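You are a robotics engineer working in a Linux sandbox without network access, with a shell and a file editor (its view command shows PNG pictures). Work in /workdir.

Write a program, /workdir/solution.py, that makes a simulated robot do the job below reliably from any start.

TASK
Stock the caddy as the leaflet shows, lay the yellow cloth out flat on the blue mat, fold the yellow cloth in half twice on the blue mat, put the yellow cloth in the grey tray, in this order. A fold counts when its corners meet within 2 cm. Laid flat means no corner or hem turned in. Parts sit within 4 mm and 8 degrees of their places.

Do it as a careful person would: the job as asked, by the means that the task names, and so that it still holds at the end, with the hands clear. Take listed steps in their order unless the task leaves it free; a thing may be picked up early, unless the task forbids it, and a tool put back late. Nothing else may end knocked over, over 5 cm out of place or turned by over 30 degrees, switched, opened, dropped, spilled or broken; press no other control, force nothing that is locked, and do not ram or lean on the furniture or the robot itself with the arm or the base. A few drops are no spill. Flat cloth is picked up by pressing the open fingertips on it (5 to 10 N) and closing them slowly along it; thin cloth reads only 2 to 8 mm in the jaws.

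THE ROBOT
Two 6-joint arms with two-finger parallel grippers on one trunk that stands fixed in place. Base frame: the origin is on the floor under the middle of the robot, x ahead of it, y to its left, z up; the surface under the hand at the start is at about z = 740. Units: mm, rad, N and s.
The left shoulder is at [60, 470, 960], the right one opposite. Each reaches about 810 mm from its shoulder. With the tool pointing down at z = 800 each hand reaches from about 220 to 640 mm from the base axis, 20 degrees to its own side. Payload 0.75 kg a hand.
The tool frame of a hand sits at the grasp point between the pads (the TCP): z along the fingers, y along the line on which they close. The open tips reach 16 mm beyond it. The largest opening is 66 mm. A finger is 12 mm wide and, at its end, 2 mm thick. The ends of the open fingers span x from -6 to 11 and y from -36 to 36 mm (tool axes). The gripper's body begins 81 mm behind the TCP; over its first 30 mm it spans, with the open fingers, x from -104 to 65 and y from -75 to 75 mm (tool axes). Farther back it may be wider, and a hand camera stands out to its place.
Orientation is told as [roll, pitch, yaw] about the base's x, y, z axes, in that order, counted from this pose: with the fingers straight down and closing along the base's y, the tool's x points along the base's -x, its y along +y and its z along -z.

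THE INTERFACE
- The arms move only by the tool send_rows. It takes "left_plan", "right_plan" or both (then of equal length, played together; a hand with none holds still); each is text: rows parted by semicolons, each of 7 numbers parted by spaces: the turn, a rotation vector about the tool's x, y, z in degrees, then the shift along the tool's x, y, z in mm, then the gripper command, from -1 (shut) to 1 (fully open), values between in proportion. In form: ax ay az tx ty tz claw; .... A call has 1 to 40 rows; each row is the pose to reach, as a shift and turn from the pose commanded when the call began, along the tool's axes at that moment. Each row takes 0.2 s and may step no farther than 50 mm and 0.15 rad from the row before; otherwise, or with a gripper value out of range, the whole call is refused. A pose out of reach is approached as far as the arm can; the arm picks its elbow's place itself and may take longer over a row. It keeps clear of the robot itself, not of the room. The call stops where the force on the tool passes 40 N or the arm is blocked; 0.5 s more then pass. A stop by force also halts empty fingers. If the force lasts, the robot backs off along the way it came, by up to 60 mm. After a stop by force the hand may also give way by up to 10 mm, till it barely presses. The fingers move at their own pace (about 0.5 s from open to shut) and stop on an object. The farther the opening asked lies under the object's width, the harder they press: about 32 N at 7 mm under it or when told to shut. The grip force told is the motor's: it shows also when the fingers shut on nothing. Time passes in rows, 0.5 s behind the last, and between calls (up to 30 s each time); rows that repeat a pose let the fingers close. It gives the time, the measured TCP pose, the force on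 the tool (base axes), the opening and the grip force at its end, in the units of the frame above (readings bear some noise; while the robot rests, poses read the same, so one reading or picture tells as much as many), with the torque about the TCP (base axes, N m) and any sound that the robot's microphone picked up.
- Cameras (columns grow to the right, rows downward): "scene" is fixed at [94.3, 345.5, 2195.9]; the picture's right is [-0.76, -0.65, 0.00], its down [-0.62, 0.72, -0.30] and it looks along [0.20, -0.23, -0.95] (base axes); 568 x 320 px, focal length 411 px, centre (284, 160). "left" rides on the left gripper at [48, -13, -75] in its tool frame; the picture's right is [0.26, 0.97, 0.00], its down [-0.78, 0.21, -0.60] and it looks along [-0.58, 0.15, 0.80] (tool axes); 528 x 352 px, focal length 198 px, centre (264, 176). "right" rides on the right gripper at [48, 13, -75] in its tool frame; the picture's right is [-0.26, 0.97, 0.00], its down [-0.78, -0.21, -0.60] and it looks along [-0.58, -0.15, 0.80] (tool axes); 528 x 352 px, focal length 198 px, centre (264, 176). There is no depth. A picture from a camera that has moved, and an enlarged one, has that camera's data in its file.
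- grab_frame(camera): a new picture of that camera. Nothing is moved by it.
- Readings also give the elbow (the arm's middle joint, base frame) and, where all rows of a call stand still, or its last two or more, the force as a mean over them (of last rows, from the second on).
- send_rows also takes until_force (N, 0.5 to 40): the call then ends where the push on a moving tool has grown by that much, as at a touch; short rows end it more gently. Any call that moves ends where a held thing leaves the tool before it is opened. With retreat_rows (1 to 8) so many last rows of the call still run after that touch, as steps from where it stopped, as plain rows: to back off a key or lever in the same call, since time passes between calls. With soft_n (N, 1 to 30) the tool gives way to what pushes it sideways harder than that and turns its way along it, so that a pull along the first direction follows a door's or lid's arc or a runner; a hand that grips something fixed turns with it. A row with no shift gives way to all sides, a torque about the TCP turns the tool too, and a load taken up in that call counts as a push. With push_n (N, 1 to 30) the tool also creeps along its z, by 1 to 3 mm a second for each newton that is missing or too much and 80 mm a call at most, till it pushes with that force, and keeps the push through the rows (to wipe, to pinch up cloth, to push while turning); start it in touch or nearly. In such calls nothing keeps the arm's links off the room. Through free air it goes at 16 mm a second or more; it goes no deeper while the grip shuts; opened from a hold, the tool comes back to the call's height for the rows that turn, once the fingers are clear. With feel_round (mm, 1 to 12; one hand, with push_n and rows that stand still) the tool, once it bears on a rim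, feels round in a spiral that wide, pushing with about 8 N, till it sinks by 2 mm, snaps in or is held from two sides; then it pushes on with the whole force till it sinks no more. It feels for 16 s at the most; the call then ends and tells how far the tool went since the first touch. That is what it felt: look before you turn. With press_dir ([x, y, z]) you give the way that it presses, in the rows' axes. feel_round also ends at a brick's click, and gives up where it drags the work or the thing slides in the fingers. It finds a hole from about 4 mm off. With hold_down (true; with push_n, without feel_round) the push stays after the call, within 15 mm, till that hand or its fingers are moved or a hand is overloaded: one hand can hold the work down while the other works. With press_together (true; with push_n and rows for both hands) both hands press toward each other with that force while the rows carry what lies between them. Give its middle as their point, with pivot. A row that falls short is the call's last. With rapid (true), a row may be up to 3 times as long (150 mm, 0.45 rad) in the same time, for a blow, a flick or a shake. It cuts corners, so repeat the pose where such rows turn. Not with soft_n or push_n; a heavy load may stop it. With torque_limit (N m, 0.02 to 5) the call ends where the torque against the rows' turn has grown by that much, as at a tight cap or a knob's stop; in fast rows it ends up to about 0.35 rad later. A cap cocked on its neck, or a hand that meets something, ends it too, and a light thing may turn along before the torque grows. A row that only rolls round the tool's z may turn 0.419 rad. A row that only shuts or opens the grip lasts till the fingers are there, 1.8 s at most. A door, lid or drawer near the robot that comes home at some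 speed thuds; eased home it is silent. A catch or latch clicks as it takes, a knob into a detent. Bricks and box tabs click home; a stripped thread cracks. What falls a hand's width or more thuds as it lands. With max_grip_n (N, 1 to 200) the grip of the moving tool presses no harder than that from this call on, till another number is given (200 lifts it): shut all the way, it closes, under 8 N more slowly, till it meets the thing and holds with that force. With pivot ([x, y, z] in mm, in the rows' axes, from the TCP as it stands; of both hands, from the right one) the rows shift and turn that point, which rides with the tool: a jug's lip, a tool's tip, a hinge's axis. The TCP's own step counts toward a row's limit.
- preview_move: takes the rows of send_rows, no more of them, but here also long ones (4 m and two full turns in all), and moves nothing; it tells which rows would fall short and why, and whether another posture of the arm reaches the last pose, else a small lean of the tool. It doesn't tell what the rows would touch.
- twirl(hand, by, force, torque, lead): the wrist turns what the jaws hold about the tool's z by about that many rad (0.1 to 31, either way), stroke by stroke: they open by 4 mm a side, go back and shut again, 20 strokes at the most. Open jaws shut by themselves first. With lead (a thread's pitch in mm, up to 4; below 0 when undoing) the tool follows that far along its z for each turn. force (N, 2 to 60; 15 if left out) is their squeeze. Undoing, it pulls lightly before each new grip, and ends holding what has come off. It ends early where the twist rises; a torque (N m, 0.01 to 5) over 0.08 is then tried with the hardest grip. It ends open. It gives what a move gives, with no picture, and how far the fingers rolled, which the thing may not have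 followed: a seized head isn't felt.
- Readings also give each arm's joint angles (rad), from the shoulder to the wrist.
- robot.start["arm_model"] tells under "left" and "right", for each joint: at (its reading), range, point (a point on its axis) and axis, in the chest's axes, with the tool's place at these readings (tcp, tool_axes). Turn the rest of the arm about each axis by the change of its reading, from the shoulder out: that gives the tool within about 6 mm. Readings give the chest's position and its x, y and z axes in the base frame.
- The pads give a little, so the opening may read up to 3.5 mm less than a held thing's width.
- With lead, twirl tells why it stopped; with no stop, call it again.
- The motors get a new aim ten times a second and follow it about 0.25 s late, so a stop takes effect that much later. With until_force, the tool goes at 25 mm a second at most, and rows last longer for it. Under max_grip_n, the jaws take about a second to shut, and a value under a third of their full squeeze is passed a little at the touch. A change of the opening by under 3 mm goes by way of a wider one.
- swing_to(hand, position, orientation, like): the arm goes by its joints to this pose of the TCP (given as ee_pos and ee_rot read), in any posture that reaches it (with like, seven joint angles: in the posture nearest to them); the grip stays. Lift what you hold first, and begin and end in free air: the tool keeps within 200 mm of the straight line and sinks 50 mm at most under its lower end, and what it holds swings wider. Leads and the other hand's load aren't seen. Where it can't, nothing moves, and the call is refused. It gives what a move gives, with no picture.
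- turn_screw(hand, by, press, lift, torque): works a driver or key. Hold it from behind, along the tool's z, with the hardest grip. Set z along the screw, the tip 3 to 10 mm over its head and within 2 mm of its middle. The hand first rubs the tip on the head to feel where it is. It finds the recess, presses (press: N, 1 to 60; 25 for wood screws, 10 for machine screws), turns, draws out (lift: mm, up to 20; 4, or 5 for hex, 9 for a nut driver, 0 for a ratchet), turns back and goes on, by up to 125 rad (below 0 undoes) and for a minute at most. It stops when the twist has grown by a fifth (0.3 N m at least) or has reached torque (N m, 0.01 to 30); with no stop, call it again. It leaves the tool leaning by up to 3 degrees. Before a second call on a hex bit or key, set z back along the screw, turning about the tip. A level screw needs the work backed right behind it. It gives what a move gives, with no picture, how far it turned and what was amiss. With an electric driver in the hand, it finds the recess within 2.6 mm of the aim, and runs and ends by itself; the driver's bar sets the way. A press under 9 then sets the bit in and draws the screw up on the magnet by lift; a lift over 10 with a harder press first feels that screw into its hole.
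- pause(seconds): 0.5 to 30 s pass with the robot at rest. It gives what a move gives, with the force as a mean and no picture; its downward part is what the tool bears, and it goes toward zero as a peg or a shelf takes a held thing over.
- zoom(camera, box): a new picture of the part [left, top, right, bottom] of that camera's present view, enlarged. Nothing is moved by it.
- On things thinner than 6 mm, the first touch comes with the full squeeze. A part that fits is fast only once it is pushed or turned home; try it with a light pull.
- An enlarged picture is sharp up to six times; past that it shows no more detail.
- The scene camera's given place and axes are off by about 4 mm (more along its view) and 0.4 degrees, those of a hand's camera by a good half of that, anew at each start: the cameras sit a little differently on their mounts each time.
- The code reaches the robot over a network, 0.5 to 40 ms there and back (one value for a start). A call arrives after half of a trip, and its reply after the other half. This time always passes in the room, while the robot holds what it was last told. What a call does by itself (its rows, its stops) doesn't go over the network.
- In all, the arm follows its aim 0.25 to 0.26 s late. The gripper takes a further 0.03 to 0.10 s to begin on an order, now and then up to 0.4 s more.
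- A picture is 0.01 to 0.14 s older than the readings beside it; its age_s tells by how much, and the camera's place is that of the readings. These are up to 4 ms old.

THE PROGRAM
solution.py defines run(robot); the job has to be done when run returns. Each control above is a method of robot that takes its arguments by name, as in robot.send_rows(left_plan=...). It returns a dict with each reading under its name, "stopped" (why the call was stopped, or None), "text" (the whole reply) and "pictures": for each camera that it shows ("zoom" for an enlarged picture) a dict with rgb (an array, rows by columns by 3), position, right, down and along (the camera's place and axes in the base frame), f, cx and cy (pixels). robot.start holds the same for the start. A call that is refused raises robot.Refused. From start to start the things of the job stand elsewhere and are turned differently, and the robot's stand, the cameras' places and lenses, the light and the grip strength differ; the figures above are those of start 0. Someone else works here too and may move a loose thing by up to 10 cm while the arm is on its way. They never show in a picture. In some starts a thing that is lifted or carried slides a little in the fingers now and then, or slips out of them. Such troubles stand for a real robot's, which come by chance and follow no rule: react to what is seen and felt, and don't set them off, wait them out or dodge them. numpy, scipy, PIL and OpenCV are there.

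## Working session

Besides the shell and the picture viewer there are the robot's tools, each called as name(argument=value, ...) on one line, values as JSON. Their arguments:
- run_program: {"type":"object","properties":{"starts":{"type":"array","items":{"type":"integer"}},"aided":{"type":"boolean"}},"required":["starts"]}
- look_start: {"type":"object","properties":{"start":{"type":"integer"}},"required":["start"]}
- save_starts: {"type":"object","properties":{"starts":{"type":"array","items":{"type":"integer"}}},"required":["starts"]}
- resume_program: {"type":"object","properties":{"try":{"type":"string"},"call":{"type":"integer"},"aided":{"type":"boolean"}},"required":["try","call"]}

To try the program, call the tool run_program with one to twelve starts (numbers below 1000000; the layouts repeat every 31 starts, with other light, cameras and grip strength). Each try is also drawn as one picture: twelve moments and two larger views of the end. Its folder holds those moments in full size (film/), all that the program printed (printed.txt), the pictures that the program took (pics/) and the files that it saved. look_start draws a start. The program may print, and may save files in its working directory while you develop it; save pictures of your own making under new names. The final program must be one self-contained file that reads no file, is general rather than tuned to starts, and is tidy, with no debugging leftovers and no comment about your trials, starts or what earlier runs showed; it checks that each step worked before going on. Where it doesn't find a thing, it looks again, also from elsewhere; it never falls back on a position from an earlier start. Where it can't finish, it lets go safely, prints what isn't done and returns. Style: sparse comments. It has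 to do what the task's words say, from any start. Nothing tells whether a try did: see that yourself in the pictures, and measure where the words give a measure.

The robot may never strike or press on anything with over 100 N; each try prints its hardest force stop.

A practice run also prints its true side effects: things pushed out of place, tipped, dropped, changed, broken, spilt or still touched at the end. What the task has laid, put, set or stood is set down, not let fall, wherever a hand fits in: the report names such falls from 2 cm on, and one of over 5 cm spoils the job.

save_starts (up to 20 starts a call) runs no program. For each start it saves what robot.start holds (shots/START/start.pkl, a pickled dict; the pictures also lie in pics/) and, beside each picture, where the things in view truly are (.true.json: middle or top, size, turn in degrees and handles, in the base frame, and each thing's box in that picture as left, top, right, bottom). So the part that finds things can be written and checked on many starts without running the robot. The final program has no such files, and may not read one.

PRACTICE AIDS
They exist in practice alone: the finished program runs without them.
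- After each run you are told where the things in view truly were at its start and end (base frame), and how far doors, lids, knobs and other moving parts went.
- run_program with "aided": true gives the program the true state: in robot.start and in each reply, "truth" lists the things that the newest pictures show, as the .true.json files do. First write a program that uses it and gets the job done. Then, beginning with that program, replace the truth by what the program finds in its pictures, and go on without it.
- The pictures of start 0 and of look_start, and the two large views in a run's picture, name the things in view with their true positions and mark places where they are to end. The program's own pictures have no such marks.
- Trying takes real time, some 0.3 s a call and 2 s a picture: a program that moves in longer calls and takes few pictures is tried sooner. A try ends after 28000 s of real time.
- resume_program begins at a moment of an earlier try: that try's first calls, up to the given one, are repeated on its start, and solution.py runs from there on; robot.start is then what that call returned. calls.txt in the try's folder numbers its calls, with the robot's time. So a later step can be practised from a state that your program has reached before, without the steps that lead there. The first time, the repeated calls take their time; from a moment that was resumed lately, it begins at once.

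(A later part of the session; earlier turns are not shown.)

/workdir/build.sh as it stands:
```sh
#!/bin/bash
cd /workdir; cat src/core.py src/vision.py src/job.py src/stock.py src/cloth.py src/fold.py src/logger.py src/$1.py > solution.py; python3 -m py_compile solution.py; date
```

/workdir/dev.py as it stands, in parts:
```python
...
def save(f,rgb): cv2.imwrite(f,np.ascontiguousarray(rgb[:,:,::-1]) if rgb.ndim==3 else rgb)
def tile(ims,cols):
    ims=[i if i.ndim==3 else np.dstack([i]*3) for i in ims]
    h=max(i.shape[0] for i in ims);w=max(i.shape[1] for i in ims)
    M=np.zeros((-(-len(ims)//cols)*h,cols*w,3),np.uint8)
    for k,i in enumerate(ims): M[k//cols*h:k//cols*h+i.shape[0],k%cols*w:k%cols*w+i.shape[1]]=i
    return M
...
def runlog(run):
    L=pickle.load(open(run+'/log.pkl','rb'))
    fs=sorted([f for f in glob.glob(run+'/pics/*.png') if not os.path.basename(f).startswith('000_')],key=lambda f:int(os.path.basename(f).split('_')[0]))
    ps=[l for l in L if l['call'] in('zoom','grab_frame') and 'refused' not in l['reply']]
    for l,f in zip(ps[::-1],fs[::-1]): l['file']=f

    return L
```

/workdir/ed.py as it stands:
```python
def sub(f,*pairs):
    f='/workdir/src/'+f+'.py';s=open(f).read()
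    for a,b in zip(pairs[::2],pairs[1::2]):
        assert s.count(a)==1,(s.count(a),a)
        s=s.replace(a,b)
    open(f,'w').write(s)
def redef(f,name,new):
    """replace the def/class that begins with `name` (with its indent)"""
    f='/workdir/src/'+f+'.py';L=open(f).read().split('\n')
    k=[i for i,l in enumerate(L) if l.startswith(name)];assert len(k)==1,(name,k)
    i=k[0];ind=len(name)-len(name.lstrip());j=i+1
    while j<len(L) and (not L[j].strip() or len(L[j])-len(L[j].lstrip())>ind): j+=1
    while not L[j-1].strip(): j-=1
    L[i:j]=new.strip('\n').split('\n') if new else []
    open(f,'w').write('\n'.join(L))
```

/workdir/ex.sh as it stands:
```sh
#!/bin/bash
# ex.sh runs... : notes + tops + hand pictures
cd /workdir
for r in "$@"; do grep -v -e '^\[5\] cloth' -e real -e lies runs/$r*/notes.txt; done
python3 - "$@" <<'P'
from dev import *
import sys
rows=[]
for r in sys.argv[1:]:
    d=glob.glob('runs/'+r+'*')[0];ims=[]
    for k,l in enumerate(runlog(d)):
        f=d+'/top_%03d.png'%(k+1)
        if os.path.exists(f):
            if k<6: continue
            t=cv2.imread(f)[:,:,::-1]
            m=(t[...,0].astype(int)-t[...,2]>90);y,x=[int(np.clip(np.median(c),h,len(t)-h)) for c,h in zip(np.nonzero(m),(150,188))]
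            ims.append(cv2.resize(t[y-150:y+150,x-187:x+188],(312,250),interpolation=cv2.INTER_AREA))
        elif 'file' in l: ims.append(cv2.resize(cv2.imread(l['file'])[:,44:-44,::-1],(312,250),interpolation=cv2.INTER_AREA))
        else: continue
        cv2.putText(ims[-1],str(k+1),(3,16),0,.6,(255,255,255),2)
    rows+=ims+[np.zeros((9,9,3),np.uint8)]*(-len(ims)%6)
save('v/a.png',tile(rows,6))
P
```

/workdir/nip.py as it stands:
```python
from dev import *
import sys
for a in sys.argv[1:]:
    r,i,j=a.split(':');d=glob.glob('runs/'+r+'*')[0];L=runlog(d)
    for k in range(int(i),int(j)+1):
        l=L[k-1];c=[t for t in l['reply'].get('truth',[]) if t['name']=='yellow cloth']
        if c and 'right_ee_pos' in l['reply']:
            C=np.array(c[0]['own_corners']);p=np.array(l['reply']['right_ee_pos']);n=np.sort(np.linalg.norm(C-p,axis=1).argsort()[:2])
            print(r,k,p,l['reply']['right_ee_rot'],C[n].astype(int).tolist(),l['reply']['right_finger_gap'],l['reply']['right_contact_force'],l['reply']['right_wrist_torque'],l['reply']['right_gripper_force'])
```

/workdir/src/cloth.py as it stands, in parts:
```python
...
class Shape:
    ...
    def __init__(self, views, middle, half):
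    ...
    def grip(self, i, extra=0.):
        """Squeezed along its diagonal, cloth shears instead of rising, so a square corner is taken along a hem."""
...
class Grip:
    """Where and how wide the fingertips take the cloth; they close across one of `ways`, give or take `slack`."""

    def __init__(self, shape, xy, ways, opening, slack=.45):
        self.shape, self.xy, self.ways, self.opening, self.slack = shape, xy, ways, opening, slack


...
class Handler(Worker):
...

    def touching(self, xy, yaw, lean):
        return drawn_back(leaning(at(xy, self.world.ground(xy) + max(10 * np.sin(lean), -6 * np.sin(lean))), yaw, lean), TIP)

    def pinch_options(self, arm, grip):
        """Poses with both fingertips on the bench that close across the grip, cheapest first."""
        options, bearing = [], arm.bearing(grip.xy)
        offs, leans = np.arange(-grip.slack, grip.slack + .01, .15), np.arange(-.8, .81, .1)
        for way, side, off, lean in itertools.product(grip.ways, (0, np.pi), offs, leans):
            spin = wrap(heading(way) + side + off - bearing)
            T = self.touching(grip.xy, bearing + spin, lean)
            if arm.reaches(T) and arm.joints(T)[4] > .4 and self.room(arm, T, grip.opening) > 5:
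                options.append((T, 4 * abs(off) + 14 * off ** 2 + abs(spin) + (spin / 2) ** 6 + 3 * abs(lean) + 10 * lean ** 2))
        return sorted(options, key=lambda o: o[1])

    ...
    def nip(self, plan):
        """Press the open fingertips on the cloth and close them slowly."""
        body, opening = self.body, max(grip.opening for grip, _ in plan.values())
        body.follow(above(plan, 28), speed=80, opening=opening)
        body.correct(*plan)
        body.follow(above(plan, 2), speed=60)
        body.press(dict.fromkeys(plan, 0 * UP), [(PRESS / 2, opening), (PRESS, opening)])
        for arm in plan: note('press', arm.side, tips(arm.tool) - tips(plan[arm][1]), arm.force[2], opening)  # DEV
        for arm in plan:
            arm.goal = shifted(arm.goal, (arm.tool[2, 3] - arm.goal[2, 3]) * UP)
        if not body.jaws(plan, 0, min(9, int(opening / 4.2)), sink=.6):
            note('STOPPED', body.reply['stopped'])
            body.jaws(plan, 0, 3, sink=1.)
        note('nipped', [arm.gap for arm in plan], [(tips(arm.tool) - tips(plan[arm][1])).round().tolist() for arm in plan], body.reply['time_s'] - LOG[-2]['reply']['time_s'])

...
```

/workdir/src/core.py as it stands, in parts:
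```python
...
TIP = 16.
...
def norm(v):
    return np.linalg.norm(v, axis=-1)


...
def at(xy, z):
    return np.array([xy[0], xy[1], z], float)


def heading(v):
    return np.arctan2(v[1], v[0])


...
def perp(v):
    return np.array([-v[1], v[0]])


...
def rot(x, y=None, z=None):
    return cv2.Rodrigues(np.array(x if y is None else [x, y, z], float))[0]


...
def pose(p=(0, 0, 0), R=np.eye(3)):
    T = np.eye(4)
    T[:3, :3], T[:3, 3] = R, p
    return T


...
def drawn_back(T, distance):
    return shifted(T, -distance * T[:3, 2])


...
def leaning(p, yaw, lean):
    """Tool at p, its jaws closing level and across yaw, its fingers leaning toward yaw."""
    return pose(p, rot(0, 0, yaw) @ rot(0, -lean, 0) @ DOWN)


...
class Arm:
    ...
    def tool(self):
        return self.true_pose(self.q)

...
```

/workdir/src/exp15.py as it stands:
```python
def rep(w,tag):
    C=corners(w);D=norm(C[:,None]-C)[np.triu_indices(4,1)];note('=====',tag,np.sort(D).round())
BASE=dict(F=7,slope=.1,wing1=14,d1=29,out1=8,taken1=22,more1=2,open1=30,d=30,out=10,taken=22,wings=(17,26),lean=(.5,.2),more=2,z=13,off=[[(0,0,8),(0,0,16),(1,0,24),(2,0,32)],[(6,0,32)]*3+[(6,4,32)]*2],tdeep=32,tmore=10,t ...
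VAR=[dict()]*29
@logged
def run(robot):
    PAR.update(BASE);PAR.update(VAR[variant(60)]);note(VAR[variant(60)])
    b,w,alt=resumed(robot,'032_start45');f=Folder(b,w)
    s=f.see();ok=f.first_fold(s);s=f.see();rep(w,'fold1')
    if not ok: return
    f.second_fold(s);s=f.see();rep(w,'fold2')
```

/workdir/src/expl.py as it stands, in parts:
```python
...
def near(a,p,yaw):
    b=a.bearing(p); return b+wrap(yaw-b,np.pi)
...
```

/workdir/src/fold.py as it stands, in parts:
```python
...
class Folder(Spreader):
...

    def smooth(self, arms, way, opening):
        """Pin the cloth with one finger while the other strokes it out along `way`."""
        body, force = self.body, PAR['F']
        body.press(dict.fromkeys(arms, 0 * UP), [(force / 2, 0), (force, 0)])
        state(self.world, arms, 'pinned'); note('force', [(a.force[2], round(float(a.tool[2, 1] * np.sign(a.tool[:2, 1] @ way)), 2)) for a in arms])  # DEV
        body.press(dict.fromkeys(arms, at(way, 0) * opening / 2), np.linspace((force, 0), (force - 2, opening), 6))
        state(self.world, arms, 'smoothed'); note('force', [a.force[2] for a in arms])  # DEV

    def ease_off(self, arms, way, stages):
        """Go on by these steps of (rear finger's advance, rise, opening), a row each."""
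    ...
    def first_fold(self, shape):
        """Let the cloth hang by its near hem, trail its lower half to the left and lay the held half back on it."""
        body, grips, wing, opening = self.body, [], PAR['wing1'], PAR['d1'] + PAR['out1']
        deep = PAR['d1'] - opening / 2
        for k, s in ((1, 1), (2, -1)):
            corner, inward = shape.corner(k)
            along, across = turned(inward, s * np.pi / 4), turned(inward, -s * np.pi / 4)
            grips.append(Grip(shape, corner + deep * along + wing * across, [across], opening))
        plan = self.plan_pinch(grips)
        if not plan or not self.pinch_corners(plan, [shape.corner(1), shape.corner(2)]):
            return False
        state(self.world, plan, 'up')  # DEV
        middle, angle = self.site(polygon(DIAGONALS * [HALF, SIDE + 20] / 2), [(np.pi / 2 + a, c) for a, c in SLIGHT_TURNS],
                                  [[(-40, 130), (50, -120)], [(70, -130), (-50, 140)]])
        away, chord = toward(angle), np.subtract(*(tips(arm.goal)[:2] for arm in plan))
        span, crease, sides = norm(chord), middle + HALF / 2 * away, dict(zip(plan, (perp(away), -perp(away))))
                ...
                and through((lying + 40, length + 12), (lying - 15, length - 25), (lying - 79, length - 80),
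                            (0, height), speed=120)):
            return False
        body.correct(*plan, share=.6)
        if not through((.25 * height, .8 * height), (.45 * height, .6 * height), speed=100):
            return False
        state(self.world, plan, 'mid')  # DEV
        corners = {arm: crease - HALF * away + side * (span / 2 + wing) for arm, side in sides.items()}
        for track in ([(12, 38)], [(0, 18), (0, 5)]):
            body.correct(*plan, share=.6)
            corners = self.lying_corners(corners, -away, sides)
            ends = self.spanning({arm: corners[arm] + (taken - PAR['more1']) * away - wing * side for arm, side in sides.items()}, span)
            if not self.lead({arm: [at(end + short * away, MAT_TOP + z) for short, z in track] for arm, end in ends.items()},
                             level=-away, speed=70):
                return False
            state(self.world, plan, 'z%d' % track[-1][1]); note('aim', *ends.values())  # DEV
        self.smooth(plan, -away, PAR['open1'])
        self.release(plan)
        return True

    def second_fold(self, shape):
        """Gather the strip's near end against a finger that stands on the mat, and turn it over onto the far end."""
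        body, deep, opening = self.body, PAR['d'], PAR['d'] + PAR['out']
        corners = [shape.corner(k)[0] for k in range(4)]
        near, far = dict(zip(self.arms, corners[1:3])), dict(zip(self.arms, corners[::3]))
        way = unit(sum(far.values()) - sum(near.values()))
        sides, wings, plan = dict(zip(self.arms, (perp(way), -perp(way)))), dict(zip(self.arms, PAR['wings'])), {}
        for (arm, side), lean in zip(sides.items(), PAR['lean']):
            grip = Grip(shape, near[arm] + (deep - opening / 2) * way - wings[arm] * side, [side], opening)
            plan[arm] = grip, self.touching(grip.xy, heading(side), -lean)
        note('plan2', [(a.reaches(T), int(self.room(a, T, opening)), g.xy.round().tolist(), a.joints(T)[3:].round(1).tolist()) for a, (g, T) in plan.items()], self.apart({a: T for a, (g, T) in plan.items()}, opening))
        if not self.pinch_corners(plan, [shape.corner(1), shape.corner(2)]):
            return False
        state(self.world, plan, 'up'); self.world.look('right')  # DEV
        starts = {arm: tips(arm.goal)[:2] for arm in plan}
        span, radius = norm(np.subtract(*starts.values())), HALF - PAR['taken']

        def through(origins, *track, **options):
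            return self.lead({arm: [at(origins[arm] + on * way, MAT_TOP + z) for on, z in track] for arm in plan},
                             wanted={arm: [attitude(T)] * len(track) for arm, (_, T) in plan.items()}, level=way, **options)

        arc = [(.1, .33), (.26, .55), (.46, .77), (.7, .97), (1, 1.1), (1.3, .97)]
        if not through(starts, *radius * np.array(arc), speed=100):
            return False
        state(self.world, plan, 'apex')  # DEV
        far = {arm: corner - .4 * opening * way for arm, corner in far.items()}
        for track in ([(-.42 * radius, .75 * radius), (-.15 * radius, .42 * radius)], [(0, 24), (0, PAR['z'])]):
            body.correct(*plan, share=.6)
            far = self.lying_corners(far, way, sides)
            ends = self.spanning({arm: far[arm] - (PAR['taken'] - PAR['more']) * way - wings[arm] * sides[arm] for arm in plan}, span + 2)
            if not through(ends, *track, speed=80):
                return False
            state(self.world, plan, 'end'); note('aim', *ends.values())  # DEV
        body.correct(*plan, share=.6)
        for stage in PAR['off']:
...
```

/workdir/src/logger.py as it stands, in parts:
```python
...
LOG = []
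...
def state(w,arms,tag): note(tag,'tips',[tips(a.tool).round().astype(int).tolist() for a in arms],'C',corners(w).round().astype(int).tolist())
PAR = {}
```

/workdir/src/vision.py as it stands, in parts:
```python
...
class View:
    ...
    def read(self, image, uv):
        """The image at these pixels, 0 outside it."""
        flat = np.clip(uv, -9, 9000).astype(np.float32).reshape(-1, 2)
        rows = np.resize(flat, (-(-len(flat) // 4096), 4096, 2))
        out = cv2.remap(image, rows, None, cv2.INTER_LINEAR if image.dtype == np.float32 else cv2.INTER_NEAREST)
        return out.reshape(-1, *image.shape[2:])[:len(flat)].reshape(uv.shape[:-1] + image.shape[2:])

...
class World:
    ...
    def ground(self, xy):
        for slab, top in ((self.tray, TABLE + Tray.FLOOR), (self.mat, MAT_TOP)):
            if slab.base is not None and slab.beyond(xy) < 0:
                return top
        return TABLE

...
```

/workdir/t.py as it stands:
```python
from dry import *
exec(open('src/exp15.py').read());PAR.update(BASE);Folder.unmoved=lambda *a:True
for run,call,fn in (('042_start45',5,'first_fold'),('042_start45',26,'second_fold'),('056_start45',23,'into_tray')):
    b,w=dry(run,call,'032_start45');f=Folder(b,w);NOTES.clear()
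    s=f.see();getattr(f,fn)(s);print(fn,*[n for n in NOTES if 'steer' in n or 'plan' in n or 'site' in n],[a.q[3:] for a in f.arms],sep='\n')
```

```bash
cd /workdir && ./ex.sh 062 | grep -v -e steer -e site -e 'press ' | cut -c1-200
```

```text
[0] {}
[5] plan 7.03 [('left', [249.0, 87.0], 17, 22, 37), ('right', [270.0, -161.0], 0, 11, 37)]
[7] refine left [237.97 100.09] [236. 107.]
[8] refine right [ 260.76 -175.63] None
[9] unmoved 4.1079
[14] nipped [2.7, 2.3] [[10.0, 1.0, 2.0], [1.0, -2.0, 1.0]] 7.30
[15] up tips [[248, 93, 768], [271, -160, 765]] C [[243, 103, 767], [271, -175, 763], [523, -166, 752], [502, 116, 743]]
[16] hang tips [[272, -117, 1030], [524, -116, 1027]] C [[262, -123, 1023], [538, -118, 1034], [552, -115, 779], [272, -130, 770]]
[18] mid tips [[268, -26, 828], [524, -28, 825]] C [[258, -31, 822], [539, -31, 829], [556, -98, 743], [276, -119, 743]]
[20] seen [array([ 277., -117.]), array([555., -95.])] guess [[ 256. -104.] [ 538. -104.]]
[21] z38 tips [[291, -83, 781], [543, -59, 784]] C [[281, -89, 774], [557, -56, 790], [563, -99, 743], [284, -120, 743]]
[21] aim [291. -97.] [541. -75.]
[23] seen [array([ 283., -118.]), array([563., -97.])] guess [[ 277. -117.] [ 555.  -95.]]
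[24] z5 tips [[297, -100, 750], [549, -75, 749]] C [[287, -105, 743], [561, -70, 757], [568, -104, 743], [286, -123, 743]]
[24] aim [297. -98.] [549. -77.]
[25] pinned tips [[298, -100, 748], [547, -77, 744]] C [[288, -106, 743], [559, -72, 752], [566, -105, 743], [287, -123, 743]]
[25] force [(np.float64(10.1), 0.17), (np.float64(9.5), 0.1)]
[26] smoothed tips [[300, -110, 750], [547, -87, 746]] C [[287, -103, 743], [553, -86, 755], [562, -100, 743], [285, -120, 743]]
[26] force [np.float64(11.3), np.float64(9.2)]
[30] cloth [[ 282  -97  744] [ 556  -86  747] [ 560 -102  743] [ 280 -114  743]] 0.50 758.00 area 197.34 [ 17 274  16 280]
[30] ===== fold1 [ 17.  17. 274. 277. 278. 280.]
[30] plan2 [(np.True_, 27, [284.0, 2.0], [-0.7, 0.3, -2.0]), (np.True_, 37, [291.0, -86.0], [0.2, 0.6, 2.3])] 27.92
[32] refine left [273.17  18.16] [271.  21.]
[33] refine right [ 281.88 -112.32] [ 282. -111.]
[38] nipped [2.3, 4.3] [[4.0, 0.0, 2.0], [1.0, 2.0, 0.0]] 12.90
[39] up tips [[282, 4, 768], [289, -81, 765]] C [[288, -101, 757], [540, -82, 745], [543, -102, 743], [257, -105, 743]]
[41] apex tips [[439, 12, 858], [447, -73, 860]] C [[448, -91, 851], [539, -83, 745], [541, -103, 743], [393, 34, 743]]
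[43] seen [None, None] guess [[ 542.   36.] [ 540. -105.]]
[44] end tips [[502, 11, 793], [499, -76, 793]] C [[501, -95, 785], [540, -83, 745], [541, -103, 743], [416, 33, 748]]
[44] aim [523.11  15.84] [518.89 -78.22]
[46] seen [None, None] guess [[ 542.   36.] [ 540. -105.]]
[47] end tips [[520, 12, 756], [518, -75, 754]] C [[519, -94, 746], [549, -85, 743], [548, -102, 743], [425, 30, 750]]
[47] aim [523.11  15.84] [518.89 -78.22]
[48] off tips [[544, 23, 753], [539, -82, 755]] C [[528, -94, 747], [553, -93, 743], [552, -99, 743], [431, 37, 753]]
[50] off tips [[552, 24, 752], [552, -82, 756]] C [[537, -89, 751], [556, -93, 743], [554, -99, 743], [439, 42, 753]]
[52] swept tips [[564, 30, 804], [561, -85, 803]] C [[525, -90, 747], [557, -92, 743], [556, -97, 743], [440, 42, 753]]
[55] cloth [[525 -89 747] [557 -91 743] [556 -96 743] [440  42 753]] 0.22 777.00 area 131.86 [157  32   5 181]
[55] ===== fold2 [  5.  32.  32. 157. 178. 181.]
```

View /workdir/v/a.png

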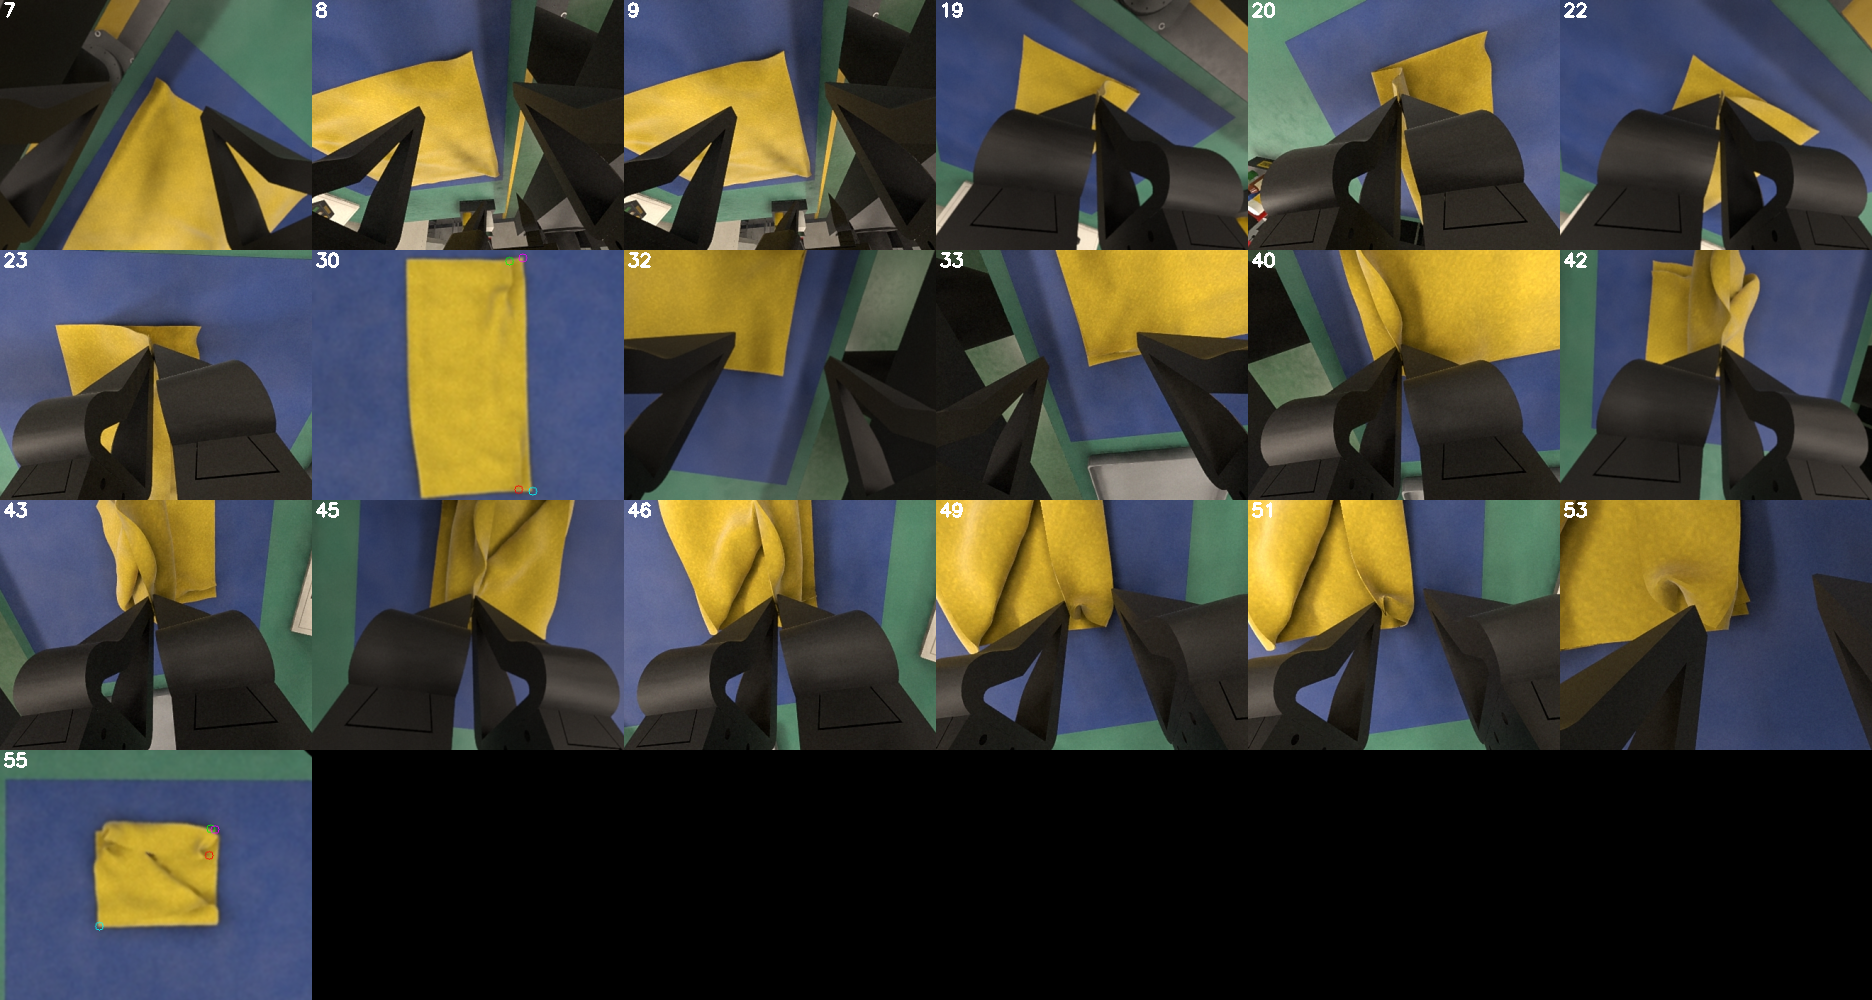

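```bash
cd /workdir && python3 - <<'P'
from ed import *
sub('cloth',"min(9, int(opening / 4.2)), sink=.6):","min(9, int(opening / 4.2)), sink=2.):",
", body.reply['time_s'] - LOG[-2]['reply']['time_s'])",", [round(float(a.tool[2, 1]), 3) for a in plan])",
"""    def __init__(self, shape, xy, ways, opening, slack=.45):
        self.shape, self.xy, self.ways, self.opening, self.slack = shape, xy, ways, opening, slack
""","""    def __init__(self, shape, xy, ways, opening, slack=.45, step=np.zeros(2)):
        self.shape, self.xy, self.ways, self.opening, self.slack, self.step = shape, xy, ways, opening, slack, step


def edge_grip(shape, edge, inward, deep, thickness, slack=.3):
    \"\"\"One finger stands on the bench before the edge; the other, raised by the cloth, gathers it from `deep` within.\"\"\"
    return Grip(shape, edge + (deep - PAR['out']) / 2 * inward, [perp(inward)], deep + PAR['out'], slack, thickness * inward)
""",
"T = self.touching(grip.xy, bearing + spin, lean)","T = self.touching(grip, bearing + spin, lean)")
redef('cloth','    def touching','''
    def touching(self, grip, yaw, lean):
        z = self.world.ground(grip.xy) + max(10 * np.sin(lean), -6 * np.sin(lean)) + norm(grip.step) / 2
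        tilt = rot(at(-perp(grip.step) / grip.opening, 0))
        return drawn_back(pose(at(grip.xy, z), tilt) @ leaning((0, 0, 0), yaw, lean), TIP)
''')
redef('fold','    def smooth','')
sub('fold',"""body, grips, wing, opening = self.body, [], PAR['wing1'], PAR['d1'] + PAR['out1']
        deep = PAR['d1'] - opening / 2""","body, grips, wing = self.body, [], PAR['wing1']",
"Grip(shape, corner + deep * along + wing * across, [across], opening)","edge_grip(shape, corner + wing * across, along, PAR['d1'], PAR['t1'])",
"for track in ([(12, 38)], [(0, 18), (0, 5)]):","for track in PAR['tracks1']:",
"        self.smooth(plan, -away, PAR['open1'])\n","        self.ease_off(plan, -away, PAR['off1'])\n        state(self.world, plan, 'off')  # DEV\n",
"Grip(shape, near[arm] + (deep - opening / 2) * way - wings[arm] * side, [side], opening)","edge_grip(shape, near[arm] - wings[arm] * side, way, deep, PAR['t'])",
"self.touching(grip.xy, heading(side), -lean)","self.touching(grip, heading(side), -lean)")
s=open('src/exp15.py').read().split('\n')
s[2]="BASE=dict(out=9,slope=0.,t1=1.6,t=3.4,wing1=14,d1=29,taken1=22,more1=11,tracks1=[[(10,36)],[(0,20)],[(0,13)]],off1=[(-5,0,10),(-5,0,20),(-5,0,30),(0,0,30)],d=31,taken=22,wings=(17,24),lean=(.5,.2),more=6,z=30,off=[[(0,0,8),(0,0,16),(0,0,24),(0,0,32)]],tdeep=32,tmore=10,th=50)"
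open('src/exp15.py','w').write('\n'.join(s))
sub('fold',"[(0, 24), (0, PAR['z'])]","[(0, PAR['z'])]")
P
./build.sh exp15;  python3 t.py 2>&1 | tail -3
```

```text
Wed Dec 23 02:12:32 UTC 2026
[0] steer room [43] apart  short [0] end [[0, 0, 0]]
[0] steer room [13] apart  short [0] end [[0, 0, 0]]
[array([0.07, 1.63, 0.03]), array([ 0.02,  0.7 , -0.  ])]
```

resume_program(try="032_start45", call=276, aided=true)

```text
start 45: the program ran to its end; ended at 495 s after 57 calls; force stops 0; side effects: none; picture: runs/063_start45/film.png
truly, at the start (base frame, mm): cleaning caddy middle [335.0, 417.0, 757.0], turned 80.0 degrees; alcohol dispenser middle [383.0, 232.0, 789.0], turned -150.0 degrees; flux remover can middle [557.0, 330.0, 802.0], turned -53.0 degrees; lacquer bottle middle [452.0, 410.0, 786.0], turned -99.0 degrees; swab tube middle [566.0, 34.0, 794.0], turned 178.0 degrees; flux bottle middle [463.0, 266.0, 790.0], turned -80.0 degrees; solder tube middle [603.0, 207.0, 780.0], turned -58.0 degrees; yellow cloth middle [613.0, -384.0, 758.0], its own corners [[575.0, -414.0, 741.0], [633.0, -459.0, 743.0], [700.0, -308.0, 741.0], [555.0, -353.0, 746.0]], 27% lying open; blue mat top [425.0, -40.0, 742.0], turned -90.0 degrees; clean tray top [358.0, -375.0, 744.0], turned -90.0 degrees; grey tray middle [358.0, -375.0, 750.0], turned -90.0 degrees
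truly, at the end (base frame, mm): cleaning caddy middle [335.0, 417.0, 757.0], turned 80.0 degrees; alcohol dispenser middle [299.0, 361.0, 794.0], turned -137.0 degrees; flux remover can middle [310.0, 429.0, 807.0], turned -107.0 degrees; lacquer bottle middle [318.0, 486.0, 791.0], turned 169.0 degrees; swab tube middle [360.0, 351.0, 797.0], turned 64.0 degrees; flux bottle middle [371.0, 417.0, 795.0], turned -62.0 degrees; solder tube middle [382.0, 476.0, 785.0], turned -45.0 degrees; yellow cloth middle [475.0, -14.0, 747.0], its own corners [[571.0, -81.0, 757.0], [537.0, -97.0, 746.0], [540.0, -79.0, 743.0], [409.0, 50.0, 759.0]], 29% lying open; blue mat top [425.0, -40.0, 742.0], turned -90.0 degrees; clean tray top [358.0, -375.0, 744.0], turned -90.0 degrees; grey tray middle [358.0, -375.0, 750.0], turned -90.0 degrees
```

```bash
cd /workdir && ./ex.sh 063 | grep -v -e steer -e site -e 'press ' -e plan | cut -c1-200
```

```text
[0] {}
[7] refine left [237.97 100.09] [236. 108.]
[8] refine right [ 260.76 -175.63] [ 261. -176.]
[14] nipped [2.0, 2.3] [[3.0, -10.0, 1.0], [-2.0, -2.0, -0.0]] [0.04, -0.038]
[15] up tips [[250, 88, 778], [273, -157, 769]] C [[242, 102, 775], [275, -170, 767], [519, -163, 753], [492, 118, 743]]
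[16] hang tips [[273, -115, 1047], [522, -117, 1030]] C [[259, -124, 1038], [535, -117, 1036], [537, -107, 784], [257, -120, 789]]
[18] mid tips [[271, -28, 834], [527, -26, 831]] C [[257, -34, 824], [540, -26, 835], [547, -81, 743], [267, -88, 745]]
[20] seen [array([267., -87.]), array([547., -78.])] guess [[ 255. -104.] [ 539. -104.]]
[21] z36 tips [[280, -65, 779], [533, -56, 782]] C [[267, -72, 768], [546, -53, 786], [550, -80, 743], [270, -89, 745]]
[21] aim [281. -76.] [533. -67.]
[23] seen [array([270., -87.]), array([550., -78.])] guess [[267. -87.] [547. -78.]]
[24] z20 tips [[284, -77, 763], [535, -68, 760]] C [[271, -84, 752], [547, -65, 764], [550, -81, 743], [269, -89, 744]]
[24] aim [284. -76.] [536. -67.]
[26] seen [None, array([551., -79.])] guess [[270. -87.] [550. -78.]]
[27] z13 tips [[285, -78, 756], [537, -67, 754]] C [[272, -84, 744], [549, -63, 758], [552, -79, 743], [269, -88, 744]]
[27] aim [285. -77.] [537. -68.]
[28] off tips [[285, -78, 756], [536, -68, 754]] C [[272, -96, 747], [550, -79, 751], [553, -79, 743], [270, -89, 744]]
[32] cloth [[ 272 -108  743] [ 550  -88  747] [ 554  -78  743] [ 270  -88  743]] 0.52 760.00 area 202.91 [ 20 278  11 284]
[32] ===== fold1 [ 11.  20. 279. 280. 284. 284.]
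[34] refine left [262.77  39.87] None
[35] unmoved 5.73
[36] refine right [271.75 -98.41] [ 273. -103.]
[42] nipped [9.0, 2.0] [[-10.0, -2.0, 0.0], [-6.0, -2.0, -2.0]] [-0.077, 0.07]
[43] up tips [[277, 26, 764], [281, -74, 766]] C [[266, -103, 770], [532, -95, 747], [536, -81, 743], [251, -70, 748]]
[45] apex tips [[430, 31, 854], [435, -70, 860]] C [[421, -100, 865], [532, -95, 747], [535, -81, 743], [359, 40, 773]]
[47] seen [None, array([534., -90.])] guess [[533.  47.] [538. -89.]]
[48] end tips [[498, 32, 791], [502, -67, 792]] C [[487, -97, 797], [532, -95, 748], [535, -81, 743], [397, 44, 772]]
[48] aim [514.05  30.96] [517.32 -68.33]
[50] seen [None, array([535., -75.])] guess [[530.  47.] [534. -90.]]
[51] end tips [[516, 48, 772], [519, -53, 771]] C [[507, -85, 774], [533, -96, 748], [536, -79, 743], [414, 52, 769]]
[51] aim [515.05  45.96] [518.32 -53.33]
[52] off tips [[529, 45, 771], [533, -51, 772]] C [[567, -81, 757], [533, -97, 746], [536, -79, 743], [406, 50, 759]]
[54] swept tips [[529, 45, 810], [535, -52, 810]] C [[567, -81, 757], [533, -97, 746], [536, -79, 743], [405, 50, 759]]
[57] cloth [[567 -80 757] [533 -96 746] [536 -78 743] [405  50 759]] 0.29 772.00 area 149.86 [208  39  18 184]
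[57] ===== fold2 [ 18.  34.  39. 185. 195. 208.]
```

View /workdir/v/a.png

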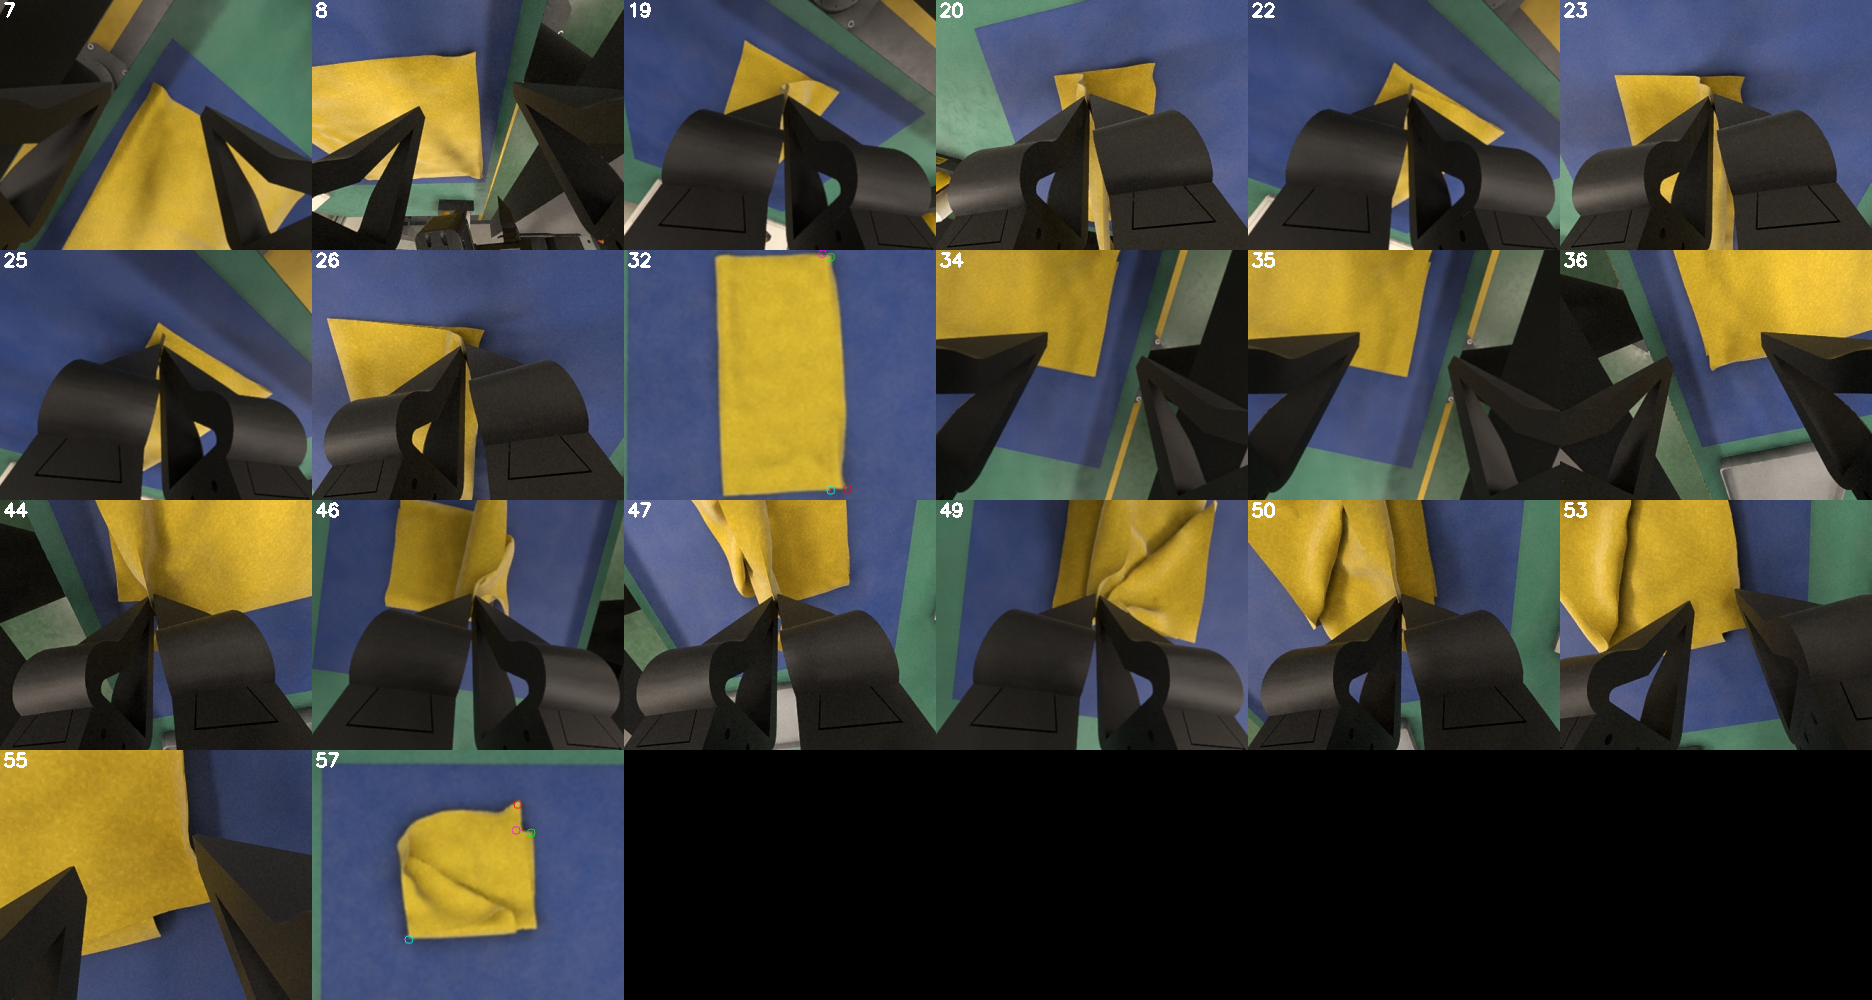

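```bash
cd /workdir && python3 nip.py 063:39:43 062:36:39 061:38:41 059:33:36 056:8:11 | cut -c1-150; python3 - <<'P'
from dev import *
ims=[]
for r,k in (('063',44),('062',40),('061',42)):
    L=runlog(glob.glob('runs/'+r+'*')[0]);ims.append(cv2.resize(cv2.imread(L[k-1]['file'])[:200,130:400,::-1],None,fx=2,fy=2))
save('v/a.png',tile(ims,3))
P
```

```text
063 39 [285.2 -83.1 763. ] [0.095, 0.213, -1.511] [[276, -109, 743], [274, -89, 743]] 40.2 [0.6, 0.7, 2.9] [-0.14, 0.07, 0.02] 0.1
063 40 [284.4 -84.3 761.3] [0.086, 0.215, -1.532] [[276, -109, 743], [274, -89, 743]] 39.4 [5.4, 7.2, 12.6] [-0.01, 0.37, -0.09] 0.2
063 41 [276.2 -83.2 760.4] [0.082, 0.203, -1.5] [[258, -109, 743], [272, -89, 742]] 13.7 [-1.0, -1.1, 5.2] [0.06, -0.03, -0.07] 0.0
063 42 [278.4 -83.3 760.5] [0.08, 0.204, -1.504] [[266, -109, 748], [281, -86, 742]] 2.0 [-2.1, -2.2, 18.1] [0.14, -0.05, -0.04] 26.0
063 43 [283.  -77.9 783. ] [0.095, 0.222, -1.504] [[270, -103, 770], [255, -70, 748]] 2.0 [-0.9, -0.3, -3.5] [0.14, -0.05, 0.01] 26.1
062 36 [294.7 -87.4 763.3] [0.01, 0.222, -1.508] [[287, -107, 747], [284, -115, 743]] 39.8 [-2.4, -3.0, 2.0] [-0.11, 0.14, 0.0] 0.1
062 37 [294.6 -87.6 760.7] [0.01, 0.218, -1.504] [[288, -110, 746], [284, -115, 743]] 39.8 [-1.6, -2.2, 12.7] [0.05, -0.34, 0.01] 0.6
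062 38 [295.2 -85.9 760.7] [0.007, 0.216, -1.506] [[304, -103, 743], [273, -104, 746]] 4.3 [0.3, -0.4, 14.4] [-0.04, -0.05, 0.07] 7.9
062 39 [292.1 -84.9 781.6] [0.009, 0.22, -1.503] [[292, -101, 757], [261, -105, 743]] 1.6 [1.5, 3.5, -4.0] [-0.02, -0.01, 0.05] 26.2
061 38 [270.  -66.2 763.4] [0.003, 0.22, -1.602] [[253, -93, 745], [256, -91, 744]] 48.4 [-0.7, -0.5, 2.2] [-0.11, 0.11, 0.01] 0.1
061 39 [269.9 -67.6 760.7] [0.005, 0.213, -1.594] [[253, -96, 749], [256, -91, 746]] 48.8 [1.2, 3.6, 12.7] [-0.1, -0.22, 0.08] 0.4
061 40 [268.9 -68.9 760.8] [-0.005, 0.208, -1.604] [[254, -88, 755], [265, -86, 743]] 2.3 [0.8, 1.9, 16.1] [-0.16, 0.06, 0.03] 26.2
061 41 [270.3 -64.9 781.7] [0.004, 0.22, -1.604] [[265, -92, 771], [267, -82, 763]] 2.3 [-0.2, -0.2, -3.5] [0.13, -0.08, -0.05] 26.0
059 33 [ 268.7 -100.   763.2] [0.015, 0.314, -1.562] [[264, -112, 744], [257, -98, 744]] 51.9 [0.9, 1.5, 2.1] [-0.08, 0.08, 0.05] 0.0
059 34 [ 267.7 -101.4  760.7] [0.021, 0.312, -1.548] [[264, -114, 743], [256, -98, 744]] 51.9 [1.0, 1.8, 13.7] [-0.08, -0.27, 0.06] 0.3
059 35 [ 271.2 -102.2  760.7] [0.018, 0.318, -1.565] [[266, -117, 750], [265, -90, 742]] 6.6 [1.7, -1.9, 20.4] [-0.04, -0.02, 0.07] 4.0
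059 36 [269.9 -99.1 781.8] [0.016, 0.319, -1.56] [[270, -115, 773], [241, -81, 743]] 2.0 [-0.5, 0.1, -4.3] [0.09, -0.07, -0.04] 25.7
056 8 [279.8 -75.9 761.4] [0.011, 0.305, -1.648] [[266, -85, 749], [267, -91, 746]] 53.8 [-2.1, -3.9, 3.7] [-0.13, 0.06, 0.06] 0.0
056 9 [280.2 -75.1 761.1] [0.01, 0.311, -1.637] [[266, -84, 750], [267, -90, 746]] 53.8 [0.7, 0.0, 15.8] [-0.06, -0.49, -0.05] 0.1
056 10 [282.4 -75.3 761.1] [0.007, 0.313, -1.655] [[283, -77, 765], [273, -84, 745]] 3.1 [-0.7, -2.6, 18.2] [0.11, -0.19, -0.04] 25.2
056 11 [280.3 -71.  782. ] [0.01, 0.321, -1.647] [[280, -73, 786], [274, -81, 766]] 2.0 [-0.7, -0.4, -2.2] [0.12, -0.05, -0.07] 25.7
```

View /workdir/v/a.png

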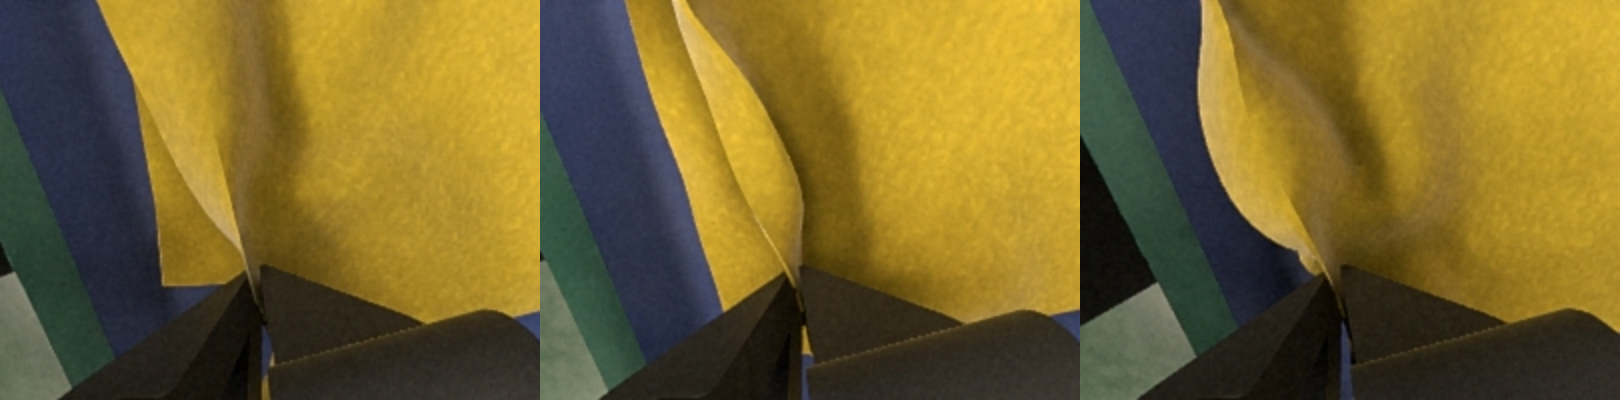

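```bash
cd /workdir && python3 - <<'P'
from ed import *
sub('exp15',"more1=11,tracks1=[[(10,36)],[(0,20)],[(0,13)]],off1=[(-5,0,10),(-5,0,20),(-5,0,30),(0,0,30)],d=31,taken=22,wings=(17,24),lean=(.5,.2),more=6,z=30,off=[[(0,0,8),(0,0,16),(0,0,24),(0,0,32)]]",
"more1=-4,tracks1=[[(8,34)],[(0,14)]],off1=[(-5,0,10),(-5,0,20),(-5,0,30),(0,0,40)],d=33,taken=22,wings=(17,32),lean=(.6,.2),more=-12,z=28,off=[[(0,0,12),(0,0,24),(0,0,36),(0,0,48)]]")
P
./build.sh exp15
```

```text
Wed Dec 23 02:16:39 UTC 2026
```

resume_program(try="032_start45", call=276, aided=true)

```text
start 45: the program ran to its end; ended at 492 s after 55 calls; force stops 0; side effects: none; picture: runs/064_start45/film.png
truly, at the start (base frame, mm): cleaning caddy middle [335.0, 417.0, 757.0], turned 80.0 degrees; alcohol dispenser middle [383.0, 232.0, 789.0], turned -150.0 degrees; flux remover can middle [557.0, 330.0, 802.0], turned -53.0 degrees; lacquer bottle middle [452.0, 410.0, 786.0], turned -99.0 degrees; swab tube middle [566.0, 34.0, 794.0], turned 178.0 degrees; flux bottle middle [463.0, 266.0, 790.0], turned -80.0 degrees; solder tube middle [603.0, 207.0, 780.0], turned -58.0 degrees; yellow cloth middle [613.0, -384.0, 758.0], its own corners [[575.0, -414.0, 741.0], [633.0, -459.0, 743.0], [700.0, -308.0, 741.0], [555.0, -353.0, 746.0]], 27% lying open; blue mat top [425.0, -40.0, 742.0], turned -90.0 degrees; clean tray top [358.0, -375.0, 744.0], turned -90.0 degrees; grey tray middle [358.0, -375.0, 750.0], turned -90.0 degrees
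truly, at the end (base frame, mm): cleaning caddy middle [335.0, 417.0, 757.0], turned 80.0 degrees; alcohol dispenser middle [299.0, 361.0, 794.0], turned -137.0 degrees; flux remover can middle [310.0, 429.0, 807.0], turned -107.0 degrees; lacquer bottle middle [318.0, 486.0, 791.0], turned 169.0 degrees; swab tube middle [360.0, 351.0, 797.0], turned 64.0 degrees; flux bottle middle [371.0, 417.0, 795.0], turned -62.0 degrees; solder tube middle [382.0, 476.0, 785.0], turned -45.0 degrees; yellow cloth middle [460.0, -15.0, 748.0], its own corners [[545.0, -61.0, 759.0], [528.0, -78.0, 747.0], [533.0, -92.0, 743.0], [378.0, 47.0, 743.0]], 27% lying open; blue mat top [425.0, -40.0, 742.0], turned -90.0 degrees; clean tray top [358.0, -375.0, 744.0], turned -90.0 degrees; grey tray middle [358.0, -375.0, 750.0], turned -90.0 degrees
```

```bash
cd /workdir && ./ex.sh 064 | grep -v -e steer -e site -e 'press ' -e 'plan ' -e refine -e unmoved | cut -c1-200
```

```text
[0] {}
[14] nipped [2.0, 2.0] [[6.0, -8.0, 1.0], [-2.0, -3.0, -0.0]] [0.046, -0.038]
[15] up tips [[251, 86, 779], [273, -157, 769]] C [[243, 101, 778], [275, -168, 767], [519, -163, 753], [500, 118, 743]]
[16] hang tips [[273, -116, 1048], [522, -116, 1032]] C [[257, -126, 1040], [533, -115, 1037], [536, -104, 786], [257, -123, 790]]
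[18] mid tips [[272, -29, 835], [525, -25, 829]] C [[256, -36, 825], [536, -25, 833], [544, -85, 743], [263, -85, 745]]
[20] seen [array([264., -84.]), array([543., -82.])] guess [[ 256. -104.] [ 538. -104.]]
[21] z34 tips [[278, -50, 778], [528, -48, 777]] C [[262, -56, 768], [538, -46, 782], [545, -85, 743], [264, -86, 745]]
[21] aim [278. -58.] [529. -56.]
[23] seen [array([265., -85.]), array([545., -82.])] guess [[264. -84.] [543. -82.]]
[24] z14 tips [[280, -59, 757], [531, -57, 758]] C [[265, -65, 746], [542, -54, 762], [546, -86, 743], [265, -86, 745]]
[24] aim [279. -59.] [531. -56.]
[25] off tips [[279, -65, 757], [532, -59, 757]] C [[262, -71, 743], [544, -71, 751], [546, -87, 743], [265, -86, 744]]
[30] cloth [[262 -69 743] [542 -73 747] [547 -86 743] [265 -85 744]] 0.47 761.00 area 189.23 [ 16 280  14 282]
[30] ===== fold1 [ 14.  16. 277. 280. 282. 286.]
[30] plan2 [(np.True_, 14, [276.0, 24.0], [-1.5, 0.2, -1.1]), (np.True_, 13, [275.0, -53.0], [0.0, 0.5, 2.6])] 29.21
[40] nipped [2.7, 10.9] [[-6.0, -3.0, 0.0], [-9.0, -1.0, -2.0]] [-0.077, 0.071]
[41] up tips [[275, 25, 769], [274, -49, 764]] C [[251, -75, 769], [526, -76, 747], [532, -90, 743], [258, -73, 761]]
[43] apex tips [[430, 28, 858], [427, -51, 856]] C [[416, -80, 865], [524, -78, 747], [529, -92, 743], [386, 48, 743]]
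[45] seen [None, array([528., -87.])] guess [[530.  40.] [529. -86.]]
[46] end tips [[477, 23, 793], [477, -54, 791]] C [[469, -85, 800], [524, -78, 747], [529, -92, 743], [364, 46, 743]]
[46] aim [494.51  23.07] [494.15 -54.85]
[48] seen [None, array([529., -66.])] guess [[529.  40.] [528. -87.]]
[49] end tips [[494, 44, 771], [497, -33, 770]] C [[490, -65, 779], [524, -78, 747], [529, -92, 743], [375, 47, 743]]
[49] aim [495.51  44.07] [495.15 -33.85]
[50] off tips [[519, 45, 770], [519, -35, 769]] C [[495, -63, 778], [524, -78, 747], [529, -92, 743], [374, 47, 743]]
[52] swept tips [[519, 45, 808], [519, -33, 811]] C [[541, -61, 759], [524, -78, 747], [529, -92, 743], [374, 47, 743]]
[55] cloth [[541 -60 759] [524 -77 747] [529 -91 743] [374  47 743]] 0.27 773.00 area 145.14 [199  26  15 208]
[55] ===== fold2 [ 15.  27.  37. 195. 200. 208.]
```

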